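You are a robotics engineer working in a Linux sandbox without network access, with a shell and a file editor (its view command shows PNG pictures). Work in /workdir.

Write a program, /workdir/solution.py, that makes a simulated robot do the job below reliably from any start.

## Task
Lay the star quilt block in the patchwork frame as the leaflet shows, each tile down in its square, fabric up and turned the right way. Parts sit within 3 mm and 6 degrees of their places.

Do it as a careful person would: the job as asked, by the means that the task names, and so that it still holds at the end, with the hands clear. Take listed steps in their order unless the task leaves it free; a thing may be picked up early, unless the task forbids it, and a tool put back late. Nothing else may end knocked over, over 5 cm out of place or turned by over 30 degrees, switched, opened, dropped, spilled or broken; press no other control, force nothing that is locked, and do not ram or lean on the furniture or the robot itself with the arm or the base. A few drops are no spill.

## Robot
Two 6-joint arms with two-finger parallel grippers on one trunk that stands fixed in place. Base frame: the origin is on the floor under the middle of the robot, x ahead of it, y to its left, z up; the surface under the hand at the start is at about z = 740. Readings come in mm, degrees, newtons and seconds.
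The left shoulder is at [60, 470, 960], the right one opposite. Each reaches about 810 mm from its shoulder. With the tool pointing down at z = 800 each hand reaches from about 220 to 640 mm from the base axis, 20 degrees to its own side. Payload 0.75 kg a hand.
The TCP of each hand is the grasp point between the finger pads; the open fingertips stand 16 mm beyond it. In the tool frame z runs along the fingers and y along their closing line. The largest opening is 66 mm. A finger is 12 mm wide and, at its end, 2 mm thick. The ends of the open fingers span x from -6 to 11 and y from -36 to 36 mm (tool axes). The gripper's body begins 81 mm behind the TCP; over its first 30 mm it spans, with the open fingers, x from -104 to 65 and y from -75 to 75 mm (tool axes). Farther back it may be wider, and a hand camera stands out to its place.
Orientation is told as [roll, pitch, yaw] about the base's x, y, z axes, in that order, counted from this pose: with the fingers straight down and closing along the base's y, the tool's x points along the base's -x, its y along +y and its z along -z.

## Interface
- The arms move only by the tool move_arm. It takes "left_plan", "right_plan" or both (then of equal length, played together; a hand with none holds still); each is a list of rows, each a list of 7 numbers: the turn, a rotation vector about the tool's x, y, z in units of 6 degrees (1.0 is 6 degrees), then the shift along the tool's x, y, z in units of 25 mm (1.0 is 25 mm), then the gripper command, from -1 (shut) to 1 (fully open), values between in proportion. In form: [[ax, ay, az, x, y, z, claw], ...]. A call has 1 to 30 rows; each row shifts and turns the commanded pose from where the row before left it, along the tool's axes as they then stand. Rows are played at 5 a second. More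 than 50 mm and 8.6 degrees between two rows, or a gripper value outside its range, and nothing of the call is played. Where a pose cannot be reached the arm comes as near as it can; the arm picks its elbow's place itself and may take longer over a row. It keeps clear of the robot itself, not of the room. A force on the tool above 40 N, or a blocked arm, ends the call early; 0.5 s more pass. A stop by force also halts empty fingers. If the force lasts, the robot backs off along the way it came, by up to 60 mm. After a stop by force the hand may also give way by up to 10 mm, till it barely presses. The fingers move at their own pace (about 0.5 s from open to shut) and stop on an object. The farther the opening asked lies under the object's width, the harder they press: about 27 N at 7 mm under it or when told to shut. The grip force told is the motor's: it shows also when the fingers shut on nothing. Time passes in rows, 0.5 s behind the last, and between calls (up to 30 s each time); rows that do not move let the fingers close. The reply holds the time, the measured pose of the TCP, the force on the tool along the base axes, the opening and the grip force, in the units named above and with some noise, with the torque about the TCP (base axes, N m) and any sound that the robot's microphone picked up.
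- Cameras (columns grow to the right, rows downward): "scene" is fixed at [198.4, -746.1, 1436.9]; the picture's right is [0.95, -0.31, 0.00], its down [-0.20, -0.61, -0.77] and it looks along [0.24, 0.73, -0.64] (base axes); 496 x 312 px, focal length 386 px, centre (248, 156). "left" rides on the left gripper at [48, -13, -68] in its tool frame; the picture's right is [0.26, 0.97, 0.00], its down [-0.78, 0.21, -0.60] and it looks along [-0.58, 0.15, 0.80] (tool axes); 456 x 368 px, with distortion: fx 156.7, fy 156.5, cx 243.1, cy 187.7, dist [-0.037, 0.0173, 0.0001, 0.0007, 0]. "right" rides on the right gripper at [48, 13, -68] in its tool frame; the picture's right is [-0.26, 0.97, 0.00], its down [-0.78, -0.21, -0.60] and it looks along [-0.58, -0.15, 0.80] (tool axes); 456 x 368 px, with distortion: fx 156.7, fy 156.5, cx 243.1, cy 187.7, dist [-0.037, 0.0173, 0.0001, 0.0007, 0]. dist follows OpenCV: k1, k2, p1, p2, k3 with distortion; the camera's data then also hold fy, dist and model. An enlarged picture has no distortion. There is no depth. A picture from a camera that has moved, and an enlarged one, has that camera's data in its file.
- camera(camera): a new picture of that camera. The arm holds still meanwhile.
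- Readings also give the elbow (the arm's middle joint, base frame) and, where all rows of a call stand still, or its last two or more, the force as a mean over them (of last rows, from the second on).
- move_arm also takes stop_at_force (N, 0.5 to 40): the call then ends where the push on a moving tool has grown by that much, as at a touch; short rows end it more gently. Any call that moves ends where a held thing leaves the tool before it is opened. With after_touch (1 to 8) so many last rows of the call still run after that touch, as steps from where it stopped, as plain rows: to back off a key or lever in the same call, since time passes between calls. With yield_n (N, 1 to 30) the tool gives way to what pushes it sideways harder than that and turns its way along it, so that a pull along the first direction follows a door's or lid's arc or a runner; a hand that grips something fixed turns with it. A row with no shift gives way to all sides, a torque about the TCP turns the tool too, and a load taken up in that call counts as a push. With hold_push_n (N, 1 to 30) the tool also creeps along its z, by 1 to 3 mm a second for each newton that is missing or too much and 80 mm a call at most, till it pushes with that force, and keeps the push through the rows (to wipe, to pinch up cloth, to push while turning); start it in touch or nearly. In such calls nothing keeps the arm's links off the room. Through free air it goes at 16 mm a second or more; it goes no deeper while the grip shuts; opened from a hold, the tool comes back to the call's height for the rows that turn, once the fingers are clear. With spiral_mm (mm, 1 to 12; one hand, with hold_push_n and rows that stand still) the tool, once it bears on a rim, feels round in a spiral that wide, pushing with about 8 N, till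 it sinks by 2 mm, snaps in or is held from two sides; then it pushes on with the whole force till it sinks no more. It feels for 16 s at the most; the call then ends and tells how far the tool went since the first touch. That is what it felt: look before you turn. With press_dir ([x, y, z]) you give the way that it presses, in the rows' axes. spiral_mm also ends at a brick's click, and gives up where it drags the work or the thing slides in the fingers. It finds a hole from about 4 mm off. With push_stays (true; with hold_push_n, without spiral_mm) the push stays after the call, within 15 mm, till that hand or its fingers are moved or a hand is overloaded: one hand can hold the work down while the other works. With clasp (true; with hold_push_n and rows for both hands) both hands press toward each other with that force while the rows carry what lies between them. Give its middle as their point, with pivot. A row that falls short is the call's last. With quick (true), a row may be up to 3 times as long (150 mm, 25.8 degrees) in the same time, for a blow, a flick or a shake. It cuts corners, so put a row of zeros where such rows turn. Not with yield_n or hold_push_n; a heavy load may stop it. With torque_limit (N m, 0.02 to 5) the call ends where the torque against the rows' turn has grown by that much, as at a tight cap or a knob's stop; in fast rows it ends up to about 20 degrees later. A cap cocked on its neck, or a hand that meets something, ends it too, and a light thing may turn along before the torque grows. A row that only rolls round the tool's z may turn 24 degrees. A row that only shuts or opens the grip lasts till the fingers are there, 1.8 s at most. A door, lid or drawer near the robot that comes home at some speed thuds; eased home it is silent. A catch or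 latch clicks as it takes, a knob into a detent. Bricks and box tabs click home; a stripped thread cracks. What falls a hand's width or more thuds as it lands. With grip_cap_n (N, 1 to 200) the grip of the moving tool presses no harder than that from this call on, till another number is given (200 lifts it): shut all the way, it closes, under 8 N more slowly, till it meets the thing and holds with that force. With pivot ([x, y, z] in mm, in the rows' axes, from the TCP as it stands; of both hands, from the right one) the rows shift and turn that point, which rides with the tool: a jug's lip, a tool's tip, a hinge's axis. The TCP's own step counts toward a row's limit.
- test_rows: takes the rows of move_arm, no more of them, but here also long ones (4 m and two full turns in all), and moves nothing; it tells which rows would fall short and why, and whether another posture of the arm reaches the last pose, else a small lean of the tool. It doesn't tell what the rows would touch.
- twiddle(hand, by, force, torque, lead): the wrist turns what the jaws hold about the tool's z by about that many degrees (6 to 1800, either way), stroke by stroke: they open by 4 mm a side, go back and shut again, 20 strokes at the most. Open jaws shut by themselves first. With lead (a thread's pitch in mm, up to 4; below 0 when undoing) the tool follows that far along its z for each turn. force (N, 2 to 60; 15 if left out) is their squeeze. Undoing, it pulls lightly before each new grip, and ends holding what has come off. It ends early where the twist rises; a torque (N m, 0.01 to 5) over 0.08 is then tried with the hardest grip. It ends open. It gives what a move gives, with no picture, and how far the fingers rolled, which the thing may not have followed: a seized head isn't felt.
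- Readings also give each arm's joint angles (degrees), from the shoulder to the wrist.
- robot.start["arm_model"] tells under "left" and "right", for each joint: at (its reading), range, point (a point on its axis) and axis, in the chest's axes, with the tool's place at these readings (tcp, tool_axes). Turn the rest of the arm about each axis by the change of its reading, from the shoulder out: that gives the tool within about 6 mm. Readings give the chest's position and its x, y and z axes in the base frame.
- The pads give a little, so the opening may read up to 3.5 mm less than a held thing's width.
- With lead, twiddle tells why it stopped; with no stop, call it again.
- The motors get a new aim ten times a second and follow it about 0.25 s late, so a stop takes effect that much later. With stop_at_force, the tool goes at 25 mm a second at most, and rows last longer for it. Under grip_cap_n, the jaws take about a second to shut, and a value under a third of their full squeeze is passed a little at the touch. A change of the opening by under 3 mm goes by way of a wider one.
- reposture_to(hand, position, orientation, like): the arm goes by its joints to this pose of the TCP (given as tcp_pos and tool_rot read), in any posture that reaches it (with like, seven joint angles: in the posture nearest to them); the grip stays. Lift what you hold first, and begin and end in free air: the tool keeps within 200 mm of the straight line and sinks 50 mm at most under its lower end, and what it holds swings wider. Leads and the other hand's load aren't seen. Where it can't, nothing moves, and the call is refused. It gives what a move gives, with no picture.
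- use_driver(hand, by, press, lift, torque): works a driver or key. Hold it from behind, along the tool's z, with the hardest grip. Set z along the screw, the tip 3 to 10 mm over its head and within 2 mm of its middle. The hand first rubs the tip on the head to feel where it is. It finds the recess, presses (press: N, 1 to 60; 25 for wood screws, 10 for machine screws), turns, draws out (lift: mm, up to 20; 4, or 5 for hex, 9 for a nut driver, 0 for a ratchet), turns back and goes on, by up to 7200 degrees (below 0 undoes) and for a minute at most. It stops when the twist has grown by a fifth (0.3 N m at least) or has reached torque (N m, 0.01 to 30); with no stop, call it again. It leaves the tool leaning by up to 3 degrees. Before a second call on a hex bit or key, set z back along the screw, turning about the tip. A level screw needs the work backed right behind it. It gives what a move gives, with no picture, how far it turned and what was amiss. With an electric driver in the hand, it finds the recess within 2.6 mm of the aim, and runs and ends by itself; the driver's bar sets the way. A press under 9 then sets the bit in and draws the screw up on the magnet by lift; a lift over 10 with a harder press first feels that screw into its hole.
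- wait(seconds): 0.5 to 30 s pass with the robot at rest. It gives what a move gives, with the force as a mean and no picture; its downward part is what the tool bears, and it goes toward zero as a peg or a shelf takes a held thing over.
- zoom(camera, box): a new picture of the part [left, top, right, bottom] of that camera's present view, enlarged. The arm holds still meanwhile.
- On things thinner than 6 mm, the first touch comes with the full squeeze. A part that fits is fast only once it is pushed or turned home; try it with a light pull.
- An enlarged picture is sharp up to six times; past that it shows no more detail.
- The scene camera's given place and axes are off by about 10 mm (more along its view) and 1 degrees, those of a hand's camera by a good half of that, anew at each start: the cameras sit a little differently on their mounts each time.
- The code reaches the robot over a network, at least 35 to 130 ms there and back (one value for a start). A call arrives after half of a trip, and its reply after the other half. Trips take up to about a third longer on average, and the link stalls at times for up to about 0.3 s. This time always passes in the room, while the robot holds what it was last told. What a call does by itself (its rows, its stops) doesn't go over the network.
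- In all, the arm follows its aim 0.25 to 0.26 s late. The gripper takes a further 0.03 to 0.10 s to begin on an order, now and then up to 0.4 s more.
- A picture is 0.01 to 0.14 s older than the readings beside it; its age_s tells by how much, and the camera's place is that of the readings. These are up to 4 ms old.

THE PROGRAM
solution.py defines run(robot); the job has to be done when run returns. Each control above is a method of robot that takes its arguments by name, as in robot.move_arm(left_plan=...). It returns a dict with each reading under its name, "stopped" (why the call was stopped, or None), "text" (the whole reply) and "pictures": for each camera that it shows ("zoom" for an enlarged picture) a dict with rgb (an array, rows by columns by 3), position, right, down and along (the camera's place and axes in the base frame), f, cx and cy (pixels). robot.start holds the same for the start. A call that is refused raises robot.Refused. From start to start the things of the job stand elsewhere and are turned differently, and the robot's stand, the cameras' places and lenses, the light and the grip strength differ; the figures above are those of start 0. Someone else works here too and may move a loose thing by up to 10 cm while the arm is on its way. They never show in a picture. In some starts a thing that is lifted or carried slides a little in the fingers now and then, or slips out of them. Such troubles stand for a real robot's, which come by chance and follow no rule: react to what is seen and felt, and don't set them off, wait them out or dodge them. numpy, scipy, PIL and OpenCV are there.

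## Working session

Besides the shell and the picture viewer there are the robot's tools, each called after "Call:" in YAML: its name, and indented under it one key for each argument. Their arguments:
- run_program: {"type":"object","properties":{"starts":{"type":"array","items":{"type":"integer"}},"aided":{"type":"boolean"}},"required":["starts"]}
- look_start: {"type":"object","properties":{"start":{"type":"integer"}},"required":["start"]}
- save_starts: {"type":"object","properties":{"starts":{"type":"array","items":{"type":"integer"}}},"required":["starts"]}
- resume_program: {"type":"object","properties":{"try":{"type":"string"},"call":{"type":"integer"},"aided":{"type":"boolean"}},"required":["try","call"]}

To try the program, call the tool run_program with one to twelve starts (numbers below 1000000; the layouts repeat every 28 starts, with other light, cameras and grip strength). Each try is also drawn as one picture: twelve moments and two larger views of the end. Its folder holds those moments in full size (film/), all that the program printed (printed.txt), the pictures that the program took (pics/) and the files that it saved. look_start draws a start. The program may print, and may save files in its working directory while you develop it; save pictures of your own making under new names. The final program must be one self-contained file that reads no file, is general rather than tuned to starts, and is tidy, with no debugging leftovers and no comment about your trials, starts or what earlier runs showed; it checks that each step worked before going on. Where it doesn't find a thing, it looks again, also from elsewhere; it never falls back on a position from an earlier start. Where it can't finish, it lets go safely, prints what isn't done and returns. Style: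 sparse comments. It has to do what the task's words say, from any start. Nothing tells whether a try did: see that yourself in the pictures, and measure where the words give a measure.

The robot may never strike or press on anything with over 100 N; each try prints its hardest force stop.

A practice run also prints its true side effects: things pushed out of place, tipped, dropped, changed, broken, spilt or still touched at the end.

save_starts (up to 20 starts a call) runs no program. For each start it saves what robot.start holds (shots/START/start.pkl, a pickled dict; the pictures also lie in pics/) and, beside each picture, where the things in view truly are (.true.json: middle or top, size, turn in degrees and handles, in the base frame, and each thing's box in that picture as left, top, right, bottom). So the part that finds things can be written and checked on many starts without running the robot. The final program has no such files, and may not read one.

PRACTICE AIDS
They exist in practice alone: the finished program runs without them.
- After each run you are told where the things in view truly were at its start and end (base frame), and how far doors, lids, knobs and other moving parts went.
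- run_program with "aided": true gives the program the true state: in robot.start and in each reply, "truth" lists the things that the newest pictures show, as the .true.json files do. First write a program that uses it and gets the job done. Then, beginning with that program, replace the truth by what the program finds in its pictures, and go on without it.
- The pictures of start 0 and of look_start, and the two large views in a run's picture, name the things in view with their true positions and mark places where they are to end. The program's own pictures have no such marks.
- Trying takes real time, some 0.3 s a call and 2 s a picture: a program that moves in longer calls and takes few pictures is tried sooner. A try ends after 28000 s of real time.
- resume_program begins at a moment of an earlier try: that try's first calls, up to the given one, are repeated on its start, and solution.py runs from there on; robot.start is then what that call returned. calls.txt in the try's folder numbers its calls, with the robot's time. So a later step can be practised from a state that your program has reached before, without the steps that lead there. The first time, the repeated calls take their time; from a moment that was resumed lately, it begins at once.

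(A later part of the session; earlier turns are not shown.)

```bash
cd /workdir && cat s3_things.py
```

```text
# ---------------------------------------------------------------- the things

PITCH, POCKET, CHAMFER, DEPTH, OUTER = 61.6, 24.8, 1.5, 4.5, 129.2
HALF, THICK = 24.0, 15.0
FRAME_TOP, MAT_TOP = 755.0, 743.0
MIDDLES = (np.arange(4) - 1.5) * PITCH
TILE_BOX = grid((-HALF, HALF), (-HALF, HALF), (0, -THICK))
# The room that the leaflet on its stand takes up, in the frame's axes.
LEAFLET = np.array([(x, y, z) for x, z in ((190, -15), (335, 320), (480, -15)) for y in (-215, 255)], float)

# Colours relative to the frame's rails.
YELLOW, RED, GREEN, BLACK, WHITE, RAIL, FLOOR, MAT = range(8)
TONES = np.float32([(.90, .70, .25), (.93, .50, .58), (.75, .95, .93), (.30, .30, .35),
                    (1.05, 1.08, 1.17), (1, 1, 1), (.88, .75, .57), (.33, .58, .50)])
NAMES = ("yellow and black", "red and white", "green")
OTHER_HALF = ([BLACK], [WHITE, RAIL], [GREEN])


def colours(rgb):
    """How likely each pixel (relative to the rails) is to show each of the tones."""
    d = np.log(rgb + 0.04)[..., None, :] - np.log(TONES + 0.04)
    light = d.mean(-1)
    cost = ((d * d).sum(-1) - 3 * light ** 2) / 0.08 ** 2 + (light / 0.22) ** 2
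    p = np.exp((cost.min(-1, keepdims=True) - cost) / 2)
    return p / p.sum(-1, keepdims=True)


def plan_view(views, T, half, step):
    """The tones on the plane of T, merged from these views, and where any view saw it."""
    xs, ys = (np.arange(-h, h + 1, step) for h in half)
    plane = np.stack(np.meshgrid(xs, ys, [0.0], indexing="ij"), -1)[:, :, 0]
    total, weights = 0, 1e-9
    for view in views:
        uv = view.project(T, plane)
        ray = (inv(T) @ view.T)[:3, 3] - plane
        detail = ray[..., 2] * (200 / np.linalg.norm(ray, axis=-1)) ** 3 / 200
        weight = np.float32(detail ** 2 * (sample(view.free, uv) > 0) * (detail > 0.06))[..., None]
        total, weights = total + weight * sample(view.rgb, uv) / view.white, weights + weight
    seen = weights > 1e-6
    return np.float32(colours(total / weights) * seen), seen[..., 0], plane


def frame_edges():
    walls = [(m + s * POCKET, -s) for m in MIDDLES for s in (1, -1)] + [(OUTER, 1), (-OUTER, -1)]
    places = (MIDDLES[:, None] + np.linspace(-19, 19, 5)).ravel()
    return np.array([(across * at + along * t, along, across * s) for across, along in ((X, Y), (Y, X))
                     for at, s in walls for t in places]).transpose(1, 0, 2)


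FRAME_EDGES = frame_edges()


def fit_frame(view, guess, spread, reaches, solids=(), marks=()):
    """Fits the frame by its edges that the solids don't hide, and by the prints (seat, print) of tiles in it."""
    rest = view.without(list(solids) + [(guess @ seat, TILE_BOX) for seat, _ in marks])
    view = view.without(solids)
    marks = [m for m in marks if face(view, guess @ m[0])[1].mean() > 0.5
             and (inv(guess @ m[0]) @ view.T)[2, 3] > 0.55 * distance(guess @ m[0], view.T)]

    def find(_, T, reach):
        points, along, outward = FRAME_EDGES
        facing = (((inv(T) @ view.T)[:3, 3] - points) * (outward + Z)).sum(1) > 0
        points = points - CHAMFER * np.where(facing[:, None], Z, outward)
        found, seen = trace(rest, T, (points, along, outward), reach, lambda rgb: rgb[..., 2])
        for seat, known in marks:
            (points, uv, normal, span), count = follow(view, T @ seat, known, reach / 2)
            found = [np.concatenate(pair) for pair in zip(found, (apply(seat, points), uv, normal, 1.5 * span))]
            seen += count
        return found, seen

    return Fit([view], guess, spread, find, reaches)


def search_frame(view, guess, empty):
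    """Finds the frame, whose empty pockets are given, from a rough guess."""
    t = np.arange(-180, 181, 3.0)
    x, y = np.meshgrid(t, t, indexing="ij")
    floor = sum(np.maximum(abs(x - a), abs(y - b)) < POCKET for a, b in empty) + 0 * x
    rails = (np.minimum(abs(wrap(x, PITCH)), abs(wrap(y, PITCH))) < 6) & (np.maximum(abs(x), abs(y)) < OUTER)
    pattern = np.float32(np.dstack([2 * floor - 1, rails - rails.mean(), -0.5 * floor - rails]))
    best = (-np.inf, guess)
    for yaw, size in grid((-12, -6, 0, 6, 12), (0.9, 1, 1.1)):
        T = guess @ about(2, yaw)
        T[:3, 3] += (size - 1) * (T[:3, 3] - view.T[:3, 3])
        p, _, plane = plan_view([view], T, (345, 345), 3.0)
        maps = np.dstack([p[..., FLOOR], p[..., RAIL] + p[..., WHITE], p[..., MAT]])
        _, score, _, (j, i) = cv2.minMaxLoc(cv2.matchTemplate(maps, pattern, cv2.TM_CCORR))
        if score / size ** 2 > best[0]:
            best = (score / size ** 2, T @ shift(*plane[i + 60, j + 60]))
    return fit_frame(view, best[1], (8, 8, 8, 40, 40, 40), (14, 14, 9, 6, 4, 2, 2))


def rail_colour(view, T):
    uv = view.project(T, grid((-PITCH, 0, PITCH), np.arange(-120, 121, 10), [0]))
    return np.median(sample(view.rgb, uv)[sample(view.free, uv) > 0], 0)


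def calibrate(arms, sightings):
    """Fits both arms' faults and the frame's place to sightings (arm, joints, frame in camera, information)."""
    n = len(SPREAD)
    frames = np.array([arm.camera(q, 0 * SPREAD) @ seen for arm, q, seen, _ in sightings])
    x = np.r_[np.zeros(n * len(arms)), np.median(frames[:, :2, 3], 0), np.median(heading(frames))]
    prior = np.concatenate([1 / SPREAD ** 2] * len(arms) + [[0, 0, 0]])
    slack = np.diag([0.05 ** 2] * 3 + [0.3 ** 2] * 3)
    for loose in (100, 30, 10, 10):
        H, b, misses = np.diag(prior + 1e-6), -prior * x, []
        for k, arm in enumerate(arms):
            own = [s for s in sightings if s[0] is arm]
            if not own:
                continue
            q, seen, information = (np.array([s[i] for s in own]) for i in (1, 2, 3))
            W = np.linalg.cholesky(np.linalg.inv(4 * np.linalg.inv(information) + slack)).transpose(0, 2, 1)
            used = np.r_[k * n:(k + 1) * n, -3:0]

            def miss(p):
                return (W @ gap(arm.camera(q, p[:n]) @ seen, pose(Z * p[-1], (p[-3], p[-2], FRAME_TOP)))[..., None])[..., 0]

            r = miss(x[used])
            J = np.stack([miss(x[used] + d) - r for d in np.eye(n + 3) / 100], -1) * 100
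            size = np.linalg.norm(r, axis=1)
            weight = 1 / (1 + (size / loose) ** 2)
            H[np.ix_(used, used)] += np.einsum("s,sia,sib->ab", weight, J, J)
            b[used] -= np.einsum("s,sia,si->a", weight, J, r)
            misses += list(size)
        x = x + np.linalg.solve(H, b)
    for k, arm in enumerate(arms):
        arm.faults = x[k * n:(k + 1) * n]
    return pose(Z * x[-1], (x[-3], x[-2], FRAME_TOP)), np.array(misses)


# A tile's axes lie in the middle of its fabric; its yellow or red half is toward +x +y.
FABRIC = grid(np.arange(-20, 21, 4), np.arange(-20, 21, 4), [0])
FIRST, SECOND = FABRIC.sum(1) > 4, FABRIC.sum(1) < -4
TILE_EDGES = np.array([(HALF * n + t * np.cross(Z, n), np.cross(Z, n), n)
                       for n in (X, Y, -X, -Y) for t in np.linspace(-19, 19, 12)]
                      + [(t * (X - Y), X - Y, -0.7 * (X + Y)) for t in np.linspace(-18, 18, 14)]).transpose(1, 0, 2)


def fit_tile(views, kind, guess, spread, reaches):
    def find(view, T, reach):
        points, _, outward = TILE_EDGES
        second = points.sum(1) < -1
        use = np.ones(len(points), bool)
        if kind == GREEN:
            use = abs(points).max(1) == HALF
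        elif kind == YELLOW:
            use = ~second | ((((inv(T) @ view.T)[:3, 3] - points) * outward).sum(1) < 0)
        cloth = sample(view.rgb, view.project(T, FABRIC))
        tone = np.where(second[use, None], np.median(cloth[SECOND], 0), np.median(cloth[FIRST], 0))[:, None]
        return trace(view, T, TILE_EDGES[:, use], reach,
                     lambda rgb: -np.linalg.norm((rgb - tone) * (1, 0.5, 0.5), axis=-1))

    return Fit(views, guess, spread, find, reaches)


def likeness(view, kind, T):
    """How well the picture shows such a tile at T (0 to 1), and the share of it that is in sight."""
    uv = view.project(T, FABRIC)
    free = sample(view.free, uv) > 0
    p = colours(sample(view.rgb, uv) / view.white)
    halves = p[FIRST & free, kind], p[SECOND & free][:, OTHER_HALF[kind]].sum(1)
    return min(h.sum() / (len(h) + 1) for h in halves), free.mean()


def spot_tiles(views, middle, half, height):
    """Rough (kind, pose) of the tiles that lie about this place and on this height."""
    T = shift(middle[0], middle[1], height + THICK + 1)
    p, _, plane = plan_view(views, T, np.add(half, 42), 2.0)
    t = np.arange(-42, 43, 2.0)
    patch = np.stack(np.meshgrid(t, t, [0.0], indexing="ij"), -1)[:, :, 0]
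    found = []
    for kind in (YELLOW, RED, GREEN):
        maps = np.dstack([p[..., kind], p[..., OTHER_HALF[kind]].sum(-1)])
        yaws, scores = np.arange(0, 90 if kind == GREEN else 360, 10), []
        for yaw in yaws:
            local = apply(about(2, -yaw), patch)
            size, diagonal = abs(local).max(-1), local.sum(-1)
            first, second, ring = (m / m.sum() for m in (
                (size < HALF) & (diagonal > 0), (size < HALF) & (diagonal < 0), abs(size - HALF - 3.5) < 2.5))
            spill = ring if kind == GREEN else ring + second / 2
            pattern = np.dstack([0.6 * first - spill, 0.4 * second - (kind == RED) * 0.1 * ring])
            scores.append(cv2.matchTemplate(maps, np.float32(pattern), cv2.TM_CCORR))
        score, which = np.max(scores, 0), np.argmax(scores, 0)
        peaks = (score > 0.48) & (score == cv2.dilate(score, np.ones((21, 21), np.uint8)))
        found += [(score[i, j], kind, T @ shift(*plane[i + 21, j + 21]) @ about(2, yaws[which[i, j]]))
                  for i, j in np.argwhere(peaks)]
    return [f[1:] for f in sorted(found, key=lambda f: -f[0])]


STEP = 0.6
FACE = np.stack(np.meshgrid(*[np.arange(-37, 38) * STEP] * 2, [0.0], indexing="ij"), -1)[:, :, 0]


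def green_dots():
    """The green fabric's staggered rows of dots, which tell how that tile is turned."""
    across, along = np.moveaxis(2 * np.pi * (FACE[..., :2] - (1.26, 4.72)) / (6.33, 7.27), -1, 0)
    return np.float32(np.dstack([np.cos(across) + 2 * np.cos(across / 2) * np.cos(along)] * 3))


def face(view, T):
    """The fabric of a tile at T as seen from straight above, and where it is in sight."""
    uv = view.project(T, FACE)
    return np.log(sample(view.rgb, uv) + 20), np.float32(sample(view.free, uv) > 0)


def detail(image, free, blur):
    fine, broad = (cv2.GaussianBlur(image * free[..., None], (0, 0), size / STEP)
                   / (cv2.GaussianBlur(free, (0, 0), size / STEP)[..., None] + 1e-6) for size in (blur, blur + 3))
    d = (fine - broad) * free[..., None]
    return d / (np.linalg.norm(d) + 1e-6)


def agreement(views, T, known):
    """How well the best of the views shows the known print at T (up to 1)."""
    return max((detail(known, free, 0.8) * detail(seen, free, 0.8)).sum() for seen, free in (face(v, T) for v in views))


def follow(view, T, known, blur):
    """Finds how far each patch of the known print lies off its place; the result is like that of trace."""
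    seen, free = face(view, T)
    a, b = detail(known, free, blur), detail(seen, free, blur)
    slopes = np.stack(np.gradient(a + b, 2 * STEP, axis=(0, 1)), -1) * cv2.erode(free, None)[..., None, None]

    def patches(x):
        return x.reshape(5, 15, 5, 15, -1).sum((1, 3)).reshape((25,) + x.shape[2:])

    power = np.square(slopes).sum((2, 3))[..., None] + 1e-12
    points = np.repeat(patches(power * FACE) / patches(power), 2, 0)
    strength, ways = np.linalg.eigh(patches(np.einsum("ijca,ijcb->ijab", slopes, slopes)))
    strength = np.maximum(strength, 1e-9)
    slid = np.einsum("pak,pa->pk", ways, patches(np.einsum("ijca,ijc->ija", slopes, a - b))) / strength
    ways = np.pad(ways.transpose(0, 2, 1).reshape(-1, 2), ((0, 0), (0, 1)))
    uv, normal = crossings(view, T, points + ways * np.clip(slid, -2 * blur, 2 * blur).reshape(-1, 1), np.cross(Z, ways))
    span = 1.6 * blur * np.sqrt(0.5 + (strength.sum() / 25 + 1e-6) / strength.ravel())
    good = span < 12 * blur
    return (points[good], uv[good], normal[good], span[good]), good.sum()


def fit_print(views, known, guess, spread, blurs=(2.4, 1.6, 1.1, 0.7, 0.7)):
    fit = Fit(views, guess, spread, lambda view, T, blur: follow(view, T, known, blur), blurs)
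    fit.agreement = agreement(views, fit.T, known)
    return fit
```

```bash
cd /workdir && cat s4_plan.py s5_hand.py
```

```text
# ---------------------------------------------------------------- planning

# The leaflet's block from above, far row first: each square's tile and the turn of its coloured half.
BLOCK = (((GREEN, 270), (RED, 90), (RED, 180), (GREEN, 180)),
         ((RED, 270), (YELLOW, 90), (YELLOW, 0), (RED, 0)),
         ((RED, 180), (YELLOW, 180), (YELLOW, 270), (RED, 90)),
         ((GREEN, 0), (RED, 0), (RED, 270), (GREEN, 90)))
SQUARES = [(kind, shift(-MIDDLES[row], -MIDDLES[column], THICK - DEPTH) @ about(2, float(turn)))
           for row, line in enumerate(BLOCK) for column, (kind, turn) in enumerate(line)]

# Grips: the tile's side, the hand's lean about the closing line (camera up) and the way off the middle.
SIDE, LEAN, OFF = np.array([(side, lean, off) for side in (0, 90, 180, 270) for lean, off in (
    (-18, -8), (-18, 0), (-9, 0), (0, 0), (9, 0), (18, 0), (18, 10), (27, 0), (27, 10), (36, 0), (36, 10))], float).T
GRIP_COST = (LEAN / np.where(LEAN > 0, 70, 25)) ** 2 + abs(OFF) / 50
# Ways to come at a tile: twisted, tilted, or gripping higher up.
TWIST, TILT, HIGHER = grid((0, 10, -10, 20, -20), (0, 5, -5), (0, 2.5)).T[:, :, None]
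# A green tile's rows of dots may run another way than in the leaflet only if there is no other way to lay it.
OTHER_TURN = 12.0
# Far squares are reached with the tile tipped, its low edge first.
TIPPING = np.array([0.0] + [s * a for a in range(4, 33, 4) for s in (1, -1)])
HOVER, CARRY, DROP = 45.0, 30.0, 2.0
PARTED, WIDEST = 58.0, 66.0
BODY = np.vstack([grid((-26, 20), (-76, -38, 0, 38, 76), (-86, -112)), grid((30, 60), (-30, 0, 30), [-84]),
                  grid((-50, 50), (-50, 50), [-215])]
                 + [grid([x], (-24, 0, 24), [z]) for x, z in ((-65, -97), (-109, -107), (-122, -127))])


class Tile:
    def __init__(self, kind, T):
        self.kind, self.T = kind, T
        self.square = self.seat = None
        self.restings = self.failures = 0


def hand_points(width):
    finger = finger_section(width, (0, 4, 8, 12, 17, 24, 34, 45))
    finger = np.vstack([finger, (finger[16:24] + finger[24:]) / 2, grid((-30, 26), (width / 2, width / 2 + 24), [-60])])
    return np.vstack([finger, finger * (1, -1, 1), BODY])


class Room:
    """A map of the heights of all that the hand must keep clear of."""
    CELL, ORIGIN, CELLS = 2.0, np.array([0, -800]), (480, 800)

    def __init__(self, frame, tiles):
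        x, y = np.indices(self.CELLS, np.float32) * self.CELL + np.float32(self.ORIGIN)[:, None, None]
        heights = np.full(self.CELLS, MAT_TOP - 3, np.float32)
        heights[(x < 170) & (abs(y) < 170)] = 1500
        (foot, right, _), (top, left, tall) = LEAFLET[0], LEAFLET[3]
        x, y = x - frame[0, 3], y - frame[1, 3]
        under = (x > foot - 5) & (y > right) & (y < left)
        heights[under] = MAT_TOP + 10 + (x[under] - foot + 5) * tall / (top - foot)
        solids = [apply(frame, grid((-OUTER, OUTER), (-OUTER, OUTER), [0]))] + [apply(t.T, TILE_BOX) for t in tiles]
        for corners in sorted(solids, key=lambda c: c[:, 2].max()):
            hull = cv2.convexHull(np.int32(np.round((corners[:, :2] - self.ORIGIN) / self.CELL))[:, ::-1].copy())
            cv2.fillConvexPoly(heights, hull, float(corners[:, 2].max()))
        self.near, self.wide = (cv2.dilate(heights, cv2.getStructuringElement(cv2.MORPH_ELLIPSE, (n, n)))
                                for n in (3, 7))

    def clearance(self, T, points):
        """Least height of the points over the map, with a narrow and a wide margin."""
        P = apply(T, points)
        cell = np.clip(np.round((P[..., :2] - self.ORIGIN) / self.CELL).astype(int), 0, np.subtract(self.CELLS, 1))
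        return [(P[..., 2] - heights[cell[..., 0], cell[..., 1]]).min(-1) for heights in (self.near, self.wide)]


def pose_cost(arm, room, T, width):
    """What speaks against the fingertips standing at these poses; infinite where they cannot."""
    cost = np.full(T.shape[:-2], np.inf)
    wrist = T[..., :3, 3] - 216 * T[..., :3, 2] - arm.shoulder
    near = np.linalg.norm(wrist, axis=-1) < 630
    if near.any():
        q = arm.solve(T[near], 4)
        spare = np.minimum(leeway(q), leeway(arm.solve(shift(z=HOVER) @ T[near], 3)))
        narrow, wide = room.clearance(T[near], hand_points(width))
        cost[near] = np.where((spare > 0.5) & (narrow > 2), 0.6 * (wide < 2) + np.maximum(1 - spare / 4, 0) ** 2
                              + np.maximum(1 - (q[:, 4] - LOWEST[4]) / 15, 0), np.inf)
    return cost


def grips(twist=0.0, tilt=0.0, higher=0.0):
    depth = 10 - 5 * np.sin(np.radians(abs(LEAN))) - HALF * np.sin(np.radians(abs(tilt))) - higher
    return about(2, SIDE) @ shift(OFF, 0, -depth) @ about(2, twist) @ about(0, tilt) @ about(1, LEAN) @ DOWN


def opening(twist):
    return min(PARTED + 0.45 * abs(twist), WIDEST)


def tipped(side, angle):
    edge = about(2, side) @ shift(0, -np.sign(angle) * HALF, -THICK)
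    return edge @ about(0, angle) @ inv(edge)


def tipping_cost(angle):
    return 0.5 * (angle != 0) + abs(angle) / 16 + (angle / 14) ** 2


def pick_costs(arm, room, T):
    """Costs of taking the tile at T, by way of approach and grip."""
    poses = T @ grips(TWIST, TILT, HIGHER)
    cost = (TWIST / 20) ** 2 + abs(TILT) / 7 + HIGHER / 5 + np.where(abs(OFF) + 0.45 * abs(TWIST) > 15, np.inf, 0)
    for twist in np.unique(abs(TWIST)):
        ways = abs(TWIST[:, 0]) == twist
        cost[ways] += pose_cost(arm, room, poses[ways], opening(twist))
    return cost + GRIP_COST


def lay_costs(arm, room, seat):
    """Costs of laying a tile into this seat, by grip."""
    angle = TIPPING[:, None]
    poses = shift(z=DEPTH + DROP) @ seat @ tipped(SIDE, angle) @ grips()
    return (pose_cost(arm, room, poses, PARTED) + tipping_cost(angle)).min(0)


def resting_places(arms, frame, tiles):
    """Poses on free parts of the mat where a tile can be put down to be gripped anew."""
    places = apply(frame, grid(np.arange(-130, 131, 15), np.r_[-330:-174:15, 180:331:15], [0]))
    for tile in tiles:
        places = places[np.linalg.norm(places[:, :2] - tile.T[:2, 3], axis=1) > 76]
    reach = np.array([np.linalg.norm(places[:, :2] - arm.shoulder[:2], axis=1) for arm in arms])
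    chosen = []
    for merit in [reach.max(0)] + [abs(r - best) for r in reach for best in (470, 560)]:
        for i in np.argsort(merit + 0.2 * abs(places[:, 1] - frame[1, 3])):
            if all(np.linalg.norm(places[i] - p) > 40 for p in chosen):
                chosen.append(places[i])
                break
    turns = about(2, np.arange(0, 360, 15.0))
    return np.reshape([shift(x, y, MAT_TOP + THICK + DROP) @ turns for x, y, _ in chosen], (-1, 4, 4))


def angles(T):
    return Rotation.from_matrix((T @ DOWN)[:3, :3]).as_euler("ZXY", degrees=True)


def route(arm, room, frame, start, goal, points, laden):
    """Joint readings along a free way between two poses; a held tile stays low and level where it can."""
    t = np.linspace(0, 1, 41)[:, None]
    a, b = angles(start), angles(goal)
    A, B = start[:3, 3], goal[:3, 3]
    turn = wrap(b[0] - a[0])
    vias = [(A + B) / 2] + [(frame[0, 3] + x, y * arm.side, max(A[2], B[2]))
                            for x, y in grid((-135, -70, 0), (40, 130, 220, 310))]
    middle = np.interp(t, (0, 0.3, 0.7, 1), (0, 1, 1, 0))
    ends = np.array([start, goal])
    need = min(14, room.clearance(ends, points)[1].min() - 2)
    spare = min(0, leeway(arm.solve(ends)).min() - 0.3)
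    ways = itertools.product((turn, turn - 360 * np.sign(turn)), vias, (0, 1), (0, 0.5, 1))
    for yaw, via, pause, upright in sorted(ways, key=lambda w: (
            np.linalg.norm(A - w[1]) + np.linalg.norm(B - w[1]) + 20 * w[2] + (600 if laden else 60) * w[3])):
        knots = (0, 0.3, 0.7, 1) if pause else (0, 0.5, 0.5, 1)
        at = np.stack([np.interp(t[:, 0], knots, p) for p in zip(A, via, via, B)], -1) + 40 * upright * middle * Z
        turned = np.interp(t, (0.25, 0.75), (0, 1)) if pause else t
        r = (a + turned * np.r_[yaw, b[1:] - a[1:]]) * (1 - upright * middle * (0, 1, 1))
        path = shift(*at.T) @ about(2, r[:, 0]) @ about(0, r[:, 1]) @ about(1, r[:, 2]) @ DOWN
        if abs(np.diff(arm.joints(path @ inv(TIPS))[:, 5])).max() > 200 and abs(yaw) > 40:
            continue
        q = arm.solve(path, 4)
        if (leeway(q).min() >= spare and abs(np.diff(q, axis=0)).max() < 30
                and room.clearance(path, points)[1].min() >= need):
            return q
    return None


def viewpoint(arm, room, place, height, roll, lean, apart):
    """A pose that shows this place with about this wrist roll and lean, if asked well apart from another view."""
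    yaws, leans, back = grid(np.arange(0, 360, 15), np.arange(-20, 41, 10), np.arange(0, 201, 25)).T
    toward = arm.shoulder[:2] - place[:2]
    x, y = (place[:2] + back[:, None] * toward / np.linalg.norm(toward)).T
    poses = shift(x, y, FRAME_TOP + height) @ about(2, yaws) @ about(1, leans) @ DOWN
    camera = (poses @ inv(TIPS) @ arm.mount)[:, :3]
    sight = poses[:, :3, 2] - 0.15 * poses[:, :3, 0]
    hit = camera[:, :, 3] + sight * ((FRAME_TOP - camera[:, 2, 3]) / sight[:, 2])[:, None]
    poses[:, :2, 3] += np.stack([x, y], -1) - hit[:, :2]
    q = arm.solve(poses, 3)
    cost = abs(q[:, 5] - roll) / 40 + abs(leans - lean) / 15 + back / 30
    if apart is not None:
        cost += np.maximum(70 - np.linalg.norm((arm.camera(q) - apart)[:, :2, 3], axis=1), 0) / 5
    cost[(leeway(q) < 3) | (q[:, 4] < 25) | (room.clearance(poses, hand_points(WIDEST))[1] < 35)] = np.inf
    return poses[cost.argmin()] if np.isfinite(cost.min()) else None


def covers(tile, seat):
    local = abs(inv(seat) @ tile.T)[:2]
    return (local[:, 3] < HALF + 2 + HALF * local[:, :2].sum(1)).all()


def plan_moves(arms, frame, tiles, kind, squares):
    """The next moves toward filling these squares, best first: (arm, tile, grip, square or resting pose)."""
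    loose = [t for t in tiles if t.square is None]
    seats = [frame @ SQUARES[s][1] for s in squares]
    blockers = [[t for t in loose if covers(t, seat)] for seat in seats]
    own = [t for t in loose if t.kind == kind]
    picks = {}
    for tile in set(own + sum(blockers, [])):
        room = Room(frame, [t for t in tiles if t is not tile])
        picks[tile] = np.array([pick_costs(arm, room, tile.T).min(0) for arm in arms]) + tile.failures
    lays = []
    for seat, inside in zip(seats, blockers):
        room = Room(frame, [t for t in tiles if t not in inside])
        cost = np.array([lay_costs(arm, room, seat) for arm in arms])
        any_turn = np.tile(cost.reshape(2, 4, -1).min(1), 4) + OTHER_TURN
        lays.append(np.minimum(cost, any_turn) if kind == GREEN else cost)
    places, room = resting_places(arms, frame, tiles), Room(frame, tiles)
    rests = np.stack([pose_cost(arm, room, places[:, None] @ grips(), PARTED) for arm in arms], 1)

    def moves(tile, onward, square=None):
        costs = [picks[tile] + rests + onward[:, None, None] + 1.2 + 2 * tile.restings]
        if square is not None:
            costs.append((picks[tile] + lays[square])[None])
        costs = np.concatenate(costs)
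        best = np.transpose(np.unravel_index(np.argsort(costs, None)[:4], costs.shape))
        return [(costs[p, a, g], arms[a], tile, g, places[p] if p < len(places) else squares[square])
                for p, a, g in best if np.isfinite(costs[p, a, g])]

    table = [[moves(tile, (rests + GRIP_COST + lays[s]).min((1, 2), initial=np.inf), s)
              if all(t is tile for t in blockers[s]) else [] for s in range(len(squares))] for tile in own]
    costs = np.reshape([[m[0][0] if m else 99 for m in row] for row in table], (len(own), len(squares)))
    pairs = sorted(zip(*linear_sum_assignment(costs)), key=lambda p: (not blockers[p[1]], -lays[p[1]].min()))
    ranked = [m for i, s in pairs for m in table[i][s]]
    clearing = [m for tile in sum(blockers, []) for m in moves(tile, np.zeros(len(places)))]
    return [m[1:] for m in ranked + clearing]


# ---------------------------------------------------------------- moving

# How far each joint's command must lead its reading: against gravity, and against friction.
LEAD = np.array([0, -1.25, -0.3, 0, -0.2, 0])
FRICTION = np.array([0.15, 0.95, 0.55, 0.25, 0.35, 0.3])
ROW = np.array([6, 6, 6, 25, 25, 25])


class Stopped(Exception):
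    """A motion ended before its time, or the tile left the fingers."""


def offset(A, B):
    """Turn and shift that lead from pose A to pose B, in the base's axes."""
    return (gap(A, B).reshape(B.shape[:-2] + (2, 3)) @ A[:3, :3].T).reshape(B.shape[:-2] + (6,))


class Hand(Arm):
    """An arm that is driven through the robot's controls."""

    def __init__(self, robot, name):
        super().__init__(name, robot.start)
        self.robot = robot
        self.opening, self.holding, self.parked, self.white = WIDEST, False, False, None
        self.note(robot.start)
        self.aim, self.way = self.q, np.zeros(6)
        self.home = shift(300, 450 * self.side, 940) @ DOWN

    def note(self, reply):
        self.q = self.joints(self.reading(reply))
        self.width, self.angles = reply[self.name + "_grip_width"], reply[self.name + "_joint angles"]
        LOG.append(("note", self.name, reply["time_s"], self.q, getattr(self, "aim", None), self.width, reply[self.name + "_contact_force"], reply[self.name + "_finger_force"], reply.get("stopped"), reply.get("text", "")[-300:]))  #DBG
        if reply.get("stopped") or (self.holding and self.width < 40):
            self.holding = False
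            raise Stopped(reply.get("stopped"))

    @property
    def at(self):
        return self.tips(self.q)

    def send(self, steps):
        rows = [[*map(float, step / ROW), 2 * self.opening / WIDEST - 1] for step in steps]
        self.parked = False
        for k in range(0, len(rows), 30):
            self.note(self.robot.move_arm(**{self.name + "_plan": rows[k:k + 30]}))

    def play(self, *legs):
        """Leads the command along these paths of the joints, and lets the arm come to rest."""
        rows = []
        for leg in legs:
            path = np.clip(np.vstack([self.aim, leg]), LOWEST - 2.5, HIGHEST + (2, 0.6, 2, 2, 2, 2))
            turns, shifts = np.linalg.norm(gap(self.tool(path[:-1]), self.tool(path[1:])).reshape(-1, 2, 3), axis=2).T
            effort = np.r_[0, np.cumsum(np.max([turns / 7, shifts / 28, abs(np.diff(path, axis=0)).max(1) / 9], 0))]
            ticks = np.linspace(0, effort[-1], int(effort[-1]) + 2)
            poses = self.tool(np.stack([np.interp(ticks, effort, joint) for joint in path.T], -1))
            rows += list(gap(poses[:-1], poses[1:]))
            self.aim = path[-1]
        self.send(rows + [np.zeros(6)] * 3)

    def travel(self, path):
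        aims = []
        for before, q in zip([self.q, *path], path):
            self.way = np.where(abs(q - before) > 0.02, np.sign(q - before), self.way)
            aims.append(q + LEAD + FRICTION * self.way)
        self.play(aims)

    def kicked(self, dq):
        """The command from which the joints can turn by dq: those that change their way get a start."""
        turned = (np.sign(dq) != self.way) & (abs(dq) > FRICTION / 4)
        self.way = np.where(turned, np.sign(dq), self.way)
        lead = self.aim - self.q + 0.7 * turned * self.way * FRICTION
        return self.q + np.clip(lead, LEAD - 2 * FRICTION - 1, LEAD + 2 * FRICTION + 1)

    def slide(self, T):
        """A short, nearly straight move."""
        dq = self.solve(T) - self.q
        start = self.kicked(dq)
        if abs(dq[1]) > 0.3:
            start[1] = self.q[1] + LEAD[1] + FRICTION[1] * np.sign(dq[1])
        self.play(start, start + dq / 2, start + dq)

    def settle(self, T, across, upright, rounds=10):
        """Corrects the arm till the fingertips stand at T within these margins; tells whether they do."""
        for k in range(rounds + 1):
            miss = offset(self.at, T)
            ease = 1 + max(k - 3, 0) / 8
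            height_fits = abs(miss[5]) < upright * ease
            LOG.append(("miss", k, miss))  #DBG
            if height_fits and np.hypot(*miss[3:5]) < across * ease and abs(miss[2]) < 1.3 * across * ease:
                return True
            if k < rounds:
                J = offset(self.at, self.tips(self.q + np.eye(6) / 10)).T * 10
                weight = np.square([0.4, 0.4, 1, 1, 1, 0.15 if height_fits else 0.6])
                damping = np.square([0.5, 4, 3, 0.5, 0.5, 0.3] if height_fits else [0.5, 1.2, 1.5, 0.5, 0.5, 0.3])
                dq = np.linalg.solve((J.T * weight) @ J + np.diag(damping), J.T @ (weight * miss))
                self.play(self.kicked(dq) + dq)
        return False

    def rise(self, height):
        goal = shift(z=height) @ self.at
        for _ in range(3):
            if goal[2, 3] - self.at[2, 3] > 6:
                self.slide(goal)

    def grip(self, opening):
        self.opening, self.holding = opening, False
        self.send(np.zeros((3, 6)))

    def restart(self, tool):
        """Goes to this pose of the tool by the robot's own way, which makes the command known again."""
        turn = Rotation.from_matrix((tool @ DOWN)[:3, :3]).as_euler("xyz", degrees=True)
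        self.aim, self.way = self.joints(tool), np.zeros(6)
        self.note(self.robot.reposture_to(hand=self.name, position=tool[:3, 3].tolist(), orientation=turn.tolist(),
                                          like=list(map(float, self.angles))))

    def recover(self):
        """Backs away upward after a stop."""
        self.send([np.r_[0, 0, 0, 22 * self.tool(self.q)[2, :3]]] * 3)
        self.restart(self.tool(np.clip(self.q, LOWEST + 2, HIGHEST - 2)))

    def picture(self):
        """A picture from the arm at rest; it notes the joints that belong to it."""
        for _ in range(3):
            picture = self.robot.camera(camera=self.name)["pictures"][self.name]
            tool = camera_pose(picture) @ inv(self.mount)
            moved = np.linalg.norm(gap(self.tool(self.q), tool)[3:])
            self.q = self.joints(tool)
            LOG.append(("moved", moved))  #DBG
            if moved < 1.2:
                break
        return picture

    def find_mount(self):
        self.note(self.robot.wait(seconds=3))
        self.mount = inv(self.tool(self.q)) @ camera_pose(self.robot.camera(camera=self.name)["pictures"][self.name])
```

```bash
cd /workdir && cat s6_job.py
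```

```text
# ---------------------------------------------------------------- the job

# Views of the work: place from the frame's middle (ahead, to the arm's side), height, wrist roll and lean.
SURVEY = ((-50, 20, 150, 30, 10), (-60, 60, 80, 90, 0), (0, 40, 90, 150, 25), (40, 0, 80, 100, 30),
          (-70, -20, 50, 20, -10), (0, 60, 60, -30, 20), (-40, 40, 110, -80, 0), (30, 0, 70, -120, 35),
          (-50, 50, 60, -160, 10), (70, 200, 130, -100, 20), (-70, 200, 130, -50, 0), (0, 270, 150, 0, 10))
HUNT = grid((-130, -20, 100), (30, 190, 330))
WORK_AREA = shift(480, 30, FRAME_TOP)
POCKETS = np.array([seat[:2, 3] for _, seat in SQUARES])


def clear_views(views, kind, T):
    return sorted((v for v in views if likeness(v, kind, T)[1] > 0.8), key=lambda v: distance(v.T, T))[:3]


class Prints:
    """The three fabrics' prints, learnt from tiles that lie flat on the mat, and the measuring of tiles by them."""

    def __init__(self):
        self.sums, self.weights = [0, 0, 0], [0, 0, 0]

    def __getitem__(self, kind):
        return np.float32(self.sums[kind] / self.weights[kind])

    def learn(self, view, kind, T):
        seen, free = face(view, T)
        weight = (100 / distance(view.T, T)) ** 6 * (1 if slope(T) < 2 else 1e-3) * (1 if free.all() else 1e-3)
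        self.sums[kind] += weight * seen
        self.weights[kind] += weight

    def measure(self, views, kind, guess, tilt):
        """The pose of a tile that is thought to lie at the guess; None if the views show no such tile there."""
        spread = (tilt, tilt, 10, 10, 10, tilt)
        fit = fit_tile(views, kind, guess, spread, (5, 5, 3, 2, 1.5))
        score = max(likeness(view, kind, fit.T)[0] for view in views)
        LOG.append(("measure", kind, guess, fit.T, fit.share, score, len(views), distance(views[0].T, guess)))  #DBG
        if score < 0.35 or distance(fit.T, guess) > 30:
            return None
        if kind == GREEN:
            turns = fit.T @ about(2, np.arange(0, 360, 90.0))
            dots = [agreement(views, T, green_dots()) for T in turns]
            LOG.append(("dots", dots))  #DBG
            fit.T = turns[np.argmax(np.add(dots, (0.1, 0, 0, 0)))]
        outline = fit
        if self.weights[kind]:
            fine = fit_print(views, self[kind], fit.T, (max(tilt, 3), max(tilt, 3), 5, 5, 5, 5))
            LOG.append(("print", gap(fit.T, fine.T), fine.agreement))  #DBG
            if fine.agreement > 0.8:
                fit = fine
        if fit is outline and fit.share < 0.45:
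            return None
        on_mat = abs(fit.T[2, 3] - MAT_TOP - THICK) < 3 and slope(fit.T) < 2 and distance(fit.T, outline.T) < 1.5
        if on_mat or not self.weights[kind]:
            self.learn(views[0], kind, level(outline.T, outline.T[2, 3]) if on_mat else outline.T)
        return level(fit.T, fit.T[2, 3]) if slope(fit.T) < min(1 + np.hypot(*fit.doubt[:2]), 3.5) else fit.T


class Job:
    def __init__(self, robot):
        self.hands = [Hand(robot, name) for name in ("left", "right")]
        self.hand = self.hands[0]
        self.frame, self.tiles, self.prints = WORK_AREA, [], Prints()
        self.taken = None

    def room(self, but=None):
        return Room(self.frame, [tile for tile in self.tiles if tile is not but])

    def seat(self, square):
        return self.frame @ SQUARES[square][1]

    def empty(self):
        return [s for s in range(len(SQUARES)) if all(tile.square != s for tile in self.tiles)]

    def way_to(self, hand, start, goal, tile=None, hold=None):
        points = hand_points(WIDEST) if tile is None else np.vstack([hand_points(2 * HALF), apply(inv(hold), TILE_BOX)])
        return route(hand, self.room(tile), self.frame, start, goal, points, tile is not None)

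    def go(self, goal, tile=None, hold=None):
        path = self.way_to(self.hand, self.hand.at, goal, tile, hold)
        if path is not None:
            self.hand.travel(path)
        return path is not None

    def go_to_see(self, place, height, roll, lean, apart=None):
        goal = viewpoint(self.hand, self.room(), place, height, roll, lean, apart)
        return goal is not None and self.go(goal)

    def park(self):
        hand = self.hand
        if not hand.parked and not self.go(hand.home):
            hand.rise(60)
            hand.restart(hand.home @ inv(TIPS))
        hand.parked = True

    def use(self, hand):
        if hand is not self.hand:
            self.park()
            self.hand = hand

    def view(self, hand, q, picture, width=WIDEST):
        white = np.percentile(picture["rgb"], 88, (0, 1)) if hand.white is None else hand.white
        solids = [(hand.tips(q), solid) for solid in finger_solids(width)] + [(self.frame, LEAFLET)]
        return View(picture, hand.camera(q), white).without(solids)

    def look(self, tag=""):
        hand = self.hand
        picture = hand.picture()
        LOG.append(("look", tag, hand.name, hand.q, hand.width, picture, hand.faults, hand.mount, hand.white, self.frame, [(t.kind, t.T, t.square) for t in self.tiles], hand.shoulder))  #DBG
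        return self.view(hand, hand.q, picture, hand.width)

    def survey(self):
        """Finds the frame, the arms' faults and the tiles from many views."""
        shots, sightings = [], []
        for hand in self.hands:
            hand.restart(hand.home @ inv(TIPS))
            hand.find_mount()
            hand.parked = True
        for hand in self.hands:
            self.use(hand)
            whites = []
            for ahead, aside, height, roll, lean in SURVEY:
                if not self.go_to_see(self.frame[:2, 3] + (ahead, hand.side * aside), height, -hand.side * roll, lean):
                    continue
                picture = hand.picture()
                shots.append((hand, hand.q, picture))
                view = self.view(*shots[-1])
                if len(whites) < 5:
                    fit = search_frame(view, self.frame, POCKETS)
                else:
                    fit = fit_frame(view, self.frame, (4, 4, 4, 15, 15, 15), (14, 9, 6, 4, 2, 2))
                LOG.append(("survey", hand.name, hand.q, picture, hand.mount, fit.T, fit.count, fit.share))  #DBG
                if fit.count > 100 and fit.share > 0.5:
                    sightings.append((hand, hand.q, inv(view.T) @ fit.T, fit.information))
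                    whites.append(rail_colour(view, fit.T))
                    hand.white = np.median(whites, 0)
                    self.frame, _ = calibrate(self.hands, sightings)
        sightings = []
        for hand, q, picture in shots:
            view = self.view(hand, q, picture)
            fit = fit_frame(view, self.frame, (2, 2, 2, 6, 6, 6), (6, 4, 2, 2))
            if fit.count > 80 and fit.share > 0.5:
                sightings.append((hand, q, inv(view.T) @ fit.T, fit.information))
        self.frame, misses = calibrate(self.hands, sightings)
        say("frame", self.frame[:2, 3], len(shots), len(misses), np.median(misses), misses.max())  #DBG
        self.take_stock([self.view(*shot) for shot in shots], self.frame[:2, 3], (260, 460))
        say("tiles", np.bincount([t.kind for t in self.tiles]))  #DBG

    def take_stock(self, views, middle, half, heights=(MAT_TOP,)):
        """Brings the list of loose tiles about this place up to date."""
        for tile in list(self.tiles):
            clear = clear_views(views, tile.kind, tile.T)
            if clear and tile.square is None and (abs(tile.T[:2, 3] - middle) <= half).all():
                T = self.prints.measure(clear, tile.kind, tile.T, 1.5 if slope(tile.T) < 1 else 8)
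                if T is None:
                    say("gone", tile.kind, tile.T[:3, 3])  #DBG
                    self.tiles.remove(tile)
                else:
                    tile.T = T

        def new(kind, T):
            return all(distance(T, t.T) > (36 if t.kind == kind else 14) for t in self.tiles)

        for kind, T in (found for height in heights for found in spot_tiles(views, middle, half, height)):
            clear = clear_views(views, kind, T) if new(kind, T) else []
            T = self.prints.measure(clear, kind, T, 8) if clear else None
            if T is not None and new(kind, T):
                self.tiles.append(Tile(kind, T))
                say("new" if len(views) > 5 else "found", kind, T[:3, 3], heading(T), slope(T))  #DBG

    def hunt(self, kind):
        """Looks over the table, nearest first, till all tiles of this kind are known."""
        here = self.hand.at[:2, 3]
        places = [(hand, self.frame[:2, 3] + p * (1, hand.side)) for hand in self.hands for p in HUNT]
        places.sort(key=lambda p: np.linalg.norm(p[1] - here) + 150 * (p[0] is not self.hand))
        for hand, place in [(self.hand, here)] + places:
            if sum(t.kind == kind for t in self.tiles) >= sum(k == kind for k, _ in SQUARES):
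                return
            self.use(hand)
            if self.go_to_see(place, 110, hand.q[5], 10):
                self.take_stock([self.look("hunt")], place, (140, 140), (MAT_TOP, MAT_TOP + 20))

    def check_frame(self, view):
        """Measures anew where the frame lies, as it slides easily."""
        things = ([(tile.T, TILE_BOX) for tile in self.tiles if tile.seat is None],
                  [(tile.seat, self.prints[tile.kind]) for tile in self.tiles if tile.seat is not None])
        guess = level(self.frame, FRAME_TOP)
        fit = loose = fit_frame(view, guess, (0.25, 0.25, 2, 4, 4, 1), (6, 4, 2, 1.5), *things)
        moved = gap(guess, fit.T)
        if np.hypot(*moved[3:5]) < 2 and abs(moved[2]) < 1:
            fit = fit_frame(view, guess, (0.15, 0.15, 0.12, 0.25, 0.25, 0.4), (2, 1.5), *things)
        LOG.append(("frame", self.frame, fit.T, fit.count, fit.share, fit.doubt, loose.T))  #DBG
        if fit.count < 20 or fit.share < 0.45:
            say("frame not seen", fit.count, fit.share)  #DBG
            return False
        self.frame = fit.T
        for tile in self.tiles:
            if tile.seat is not None:
                tile.T = self.frame @ tile.seat
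        return True

    def approach(self, hand, tile, grip):
        """The best hold for this grip on the tile and the opening that it needs, or None."""
        costs = pick_costs(hand, self.room(tile), tile.T)[:, grip]
        way = costs.argmin()
        return (grips(TWIST, TILT, HIGHER)[way, grip], opening(TWIST[way, 0])) if np.isfinite(costs[way]) else None

    def release_pose(self, hand, tile, hold, goal):
        """Where the held tile is best let go, for a square or a resting pose; None if out of reach."""
        if np.ndim(goal):
            turn = np.array([0.0, 10, -10, 20, -20])
            poses, cost = goal @ about(2, turn), abs(turn) / 10
        else:
            turn, side, angle = grid(range(0, 360 if tile.kind == GREEN else 90, 90), (0, 90), TIPPING).T
            poses = shift(z=DEPTH + DROP) @ self.seat(goal) @ about(2, turn) @ tipped(side, angle)
            cost = tipping_cost(angle) + OTHER_TURN * (turn != 0)
        cost = cost + pose_cost(hand, self.room(tile), poses @ hold, PARTED)
        return poses[cost.argmin()] if np.isfinite(cost.min()) else None

    def possible(self, hand, tile, grip, goal):
        take = self.approach(hand, tile, grip)
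        release = take and self.release_pose(hand, tile, take[0], goal)
        if release is None:
            return False
        over = shift(z=HOVER) @ tile.T @ take[0]
        return (self.way_to(hand, hand.at if hand is self.hand else hand.home, over) is not None
                and self.way_to(hand, over, shift(z=CARRY) @ release @ take[0], tile, take[0]) is not None)

    def pick(self, tile, grip):
        """Takes the tile up and gives the fingertips' pose in its axes; None if the hand holds nothing."""
        hand, planned = self.hand, tile.T
        hold, hand.opening = self.approach(hand, tile, grip)
        if not self.go(shift(z=HOVER) @ tile.T @ hold):
            return None
        hand.slide(shift(z=26) @ tile.T @ hold)
        self.take_stock([self.look("pick")], planned[:2, 3], (90, 90))
        stayed = tile in self.tiles and distance(tile.T, planned) < 10 and abs(gap(planned, tile.T)[2]) < 20
        take = self.approach(hand, tile, grip) if stayed else None
        if take is not None:
            hold, hand.opening = take
            hand.slide(shift(z=16) @ tile.T @ hold)
            if hand.settle(shift(z=16) @ tile.T @ hold, 2, 4):
                hand.slide(shift(z=1) @ tile.T @ hold)
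                if hand.settle(tile.T @ hold, 1.8, 1.8):
                    hold = inv(tile.T) @ hand.at
                    hand.grip(0)
                    hand.holding = abs(hand.width - 2 * HALF - 1) < 5.5
        say("pick", hand.name, tile.kind, planned[:2, 3], SIDE[grip], LEAN[grip], OFF[grip], gap(grips()[grip], hold), "w", hand.width, hand.holding)  #DBG
        if hand.holding:
            self.taken = tile
        else:
            tile.failures += 1
            hand.grip(PARTED)
        hand.rise(tile.T[2, 3] + HOVER - 8 - hand.at[2, 3])
        return hold if hand.holding else None

    def measure_hold(self, view, tile, hold):
        """The fingertips' pose in the held tile's axes, as the picture shows it; None if it shows no tile."""
        bare = copy.copy(view)
        bare.free = np.ones_like(view.free)
        tips, best = self.hand.at, None
        for swung, across, out in grid((0, 18, -18), (0, 6, -6, 12, -12), (0, 6)):
            guess = tips @ shift(across, 0, out) @ about(1, swung) @ inv(hold)
            fit = fit_print([bare], self.prints[tile.kind], guess, (8, 8, 8, 8, 8, 6))
            LOG.append(("hold", hold, inv(fit.T) @ tips, fit.share, fit.agreement, fit.doubt))  #DBG
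            if best is None or fit.agreement > best.agreement:
                best = fit
            if best.agreement > 0.9:
                break
        return inv(best.T) @ tips if best.agreement > 0.7 else None

    def lay(self, tile, hold, goal):
        """Carries the held tile to a square or resting pose; tells whether it can be let go there."""
        hand = self.hand
        release = self.release_pose(hand, tile, hold, goal)
        if release is None or not self.go(shift(z=CARRY) @ release @ hold, tile, hold):
            return False
        hand.slide(shift(z=18) @ release @ hold)
        for attempt in range(7):
            view = self.look("lay%d" % attempt)
            hold = self.measure_hold(view, tile, hold)
            if hold is None:
                return False
            tile.T = hand.at @ inv(hold)
            if not np.ndim(goal):
                self.check_frame(view)
            release = self.release_pose(hand, tile, hold, goal)
            if release is None:
                return False
            miss = offset(tile.T, release)
            say("  lay", attempt, "tip %.0f" % slope(release), miss)  #DBG
            if abs(miss[3:5]).max() + 0.3 * abs(miss[2]) < 2.0 * np.ndim(goal) + 1.1 + attempt / 8 and abs(miss[5]) < 3.5:
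                return True
            if miss[5] < -6 or np.hypot(*miss[3:5]) > 5 or abs(miss[:3]).max() > 4:
                hand.slide(shift(z=10) @ release @ hold)
                hand.settle(shift(z=10) @ release @ hold, 2, 4, 3)
                hand.slide(shift(z=1) @ release @ hold)
            hand.settle(release @ hold, 2 if np.ndim(goal) else 0.7, 2.5)
        return False

    def move(self, tile, grip, goal):
        """Takes a tile to a square or resting pose, or else back to where it was."""
        hand = self.hand
        hold = self.pick(tile, grip)
        if hold is None:
            return
        origin = tile.T
        laid = self.lay(tile, hold, goal)
        if not laid:
            say("put back")  #DBG
            tile.T, tile.failures = origin, tile.failures + 1
            hand.rise(FRAME_TOP + HOVER - hand.at[2, 3])
            if self.go(shift(z=HOVER) @ origin @ hold, tile, hold):
                hand.slide(shift(z=6) @ origin @ hold)
                hand.settle(shift(z=3) @ origin @ hold, 2, 2.5)
        hand.grip(PARTED)
        self.taken = None
        hand.rise(HOVER)
        if laid and np.ndim(goal):
            tile.T, tile.restings = level(tile.T, MAT_TOP + THICK), tile.restings + 1
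        elif laid:
            self.check_seat(tile, goal)

    def frame_view(self, tag):
        """A view whose pose is given in the frame's axes."""
        view = self.look(tag)
        self.check_frame(view)
        view.T = inv(self.frame) @ view.T
        return view

    def check_seat(self, tile, square):
        """Looks from two sides whether the tile lies down in its square."""
        hand, seat = self.hand, SQUARES[square][1]
        seat = seat @ about(2, 90 * np.round(heading(inv(self.seat(square)) @ tile.T) / 90))
        tile.T = self.frame @ seat
        views = [self.frame_view("seat")]
        if self.go_to_see(tile.T[:2, 3], 55, hand.q[5], 10, hand.camera(hand.q)):
            views.append(self.frame_view("seat2"))
        fit = fit_print(views, self.prints[tile.kind], seat, (6, 6, 8, 8, 8, 6))
        miss = gap(seat, fit.T)
        raised = (apply(inv(seat) @ fit.T, TILE_BOX)[:, 2]).max()
        say("  seat", square, miss, "up", raised, "%.2f" % fit.agreement, len(views), "turn", heading(inv(SQUARES[square][1]) @ seat))  #DBG
        tile.T = self.frame @ fit.T
        if fit.agreement < 0.75:
            say("  NOT SEEN")  #DBG
            self.tiles.remove(tile)
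        elif raised < 2.4 and abs(miss[3:5]).max() < 3:
            tile.square, tile.seat = square, seat @ pose(Z * miss[2], (*np.clip(miss[3:5], -1, 1), 0))
        else:
            say("  NOT SEATED")  #DBG
            tile.failures += 1

    def advance(self, kind, squares):
        """Makes the best move toward filling these squares; tells whether there was one."""
        for hand, tile, grip, goal in plan_moves(self.hands, self.frame, self.tiles, kind, squares):
            if self.possible(hand, tile, grip, goal):
                self.use(hand)
                self.move(tile, grip, goal)
                return True
        return False

    def recover(self):
        hand = self.hand
        if self.taken:
            self.tiles.remove(self.taken)
            self.taken = None
        hand.grip(PARTED)
        hand.recover()

    def work(self):
        self.survey()
        for _ in range(36):
            empty = self.empty()
            if not empty:
                break
            kind = min(SQUARES[s][0] for s in empty)
            try:
                self.hunt(kind)
                if not self.advance(kind, [s for s in empty if SQUARES[s][0] == kind]):
                    say("NO MOVE", kind, empty)  #DBG
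                    break
            except Stopped as stop:
                say("STOP", stop, self.hand.at[:3, 3], self.hand.width)  #DBG
                self.recover()
        self.park()
        print("empty", self.empty())


def run(robot):
    try:  #DBG
        Job(robot).work()
    finally:  #DBG
        pickle.dump(LOG, open("log.pkl", "wb"))  #DBG
```

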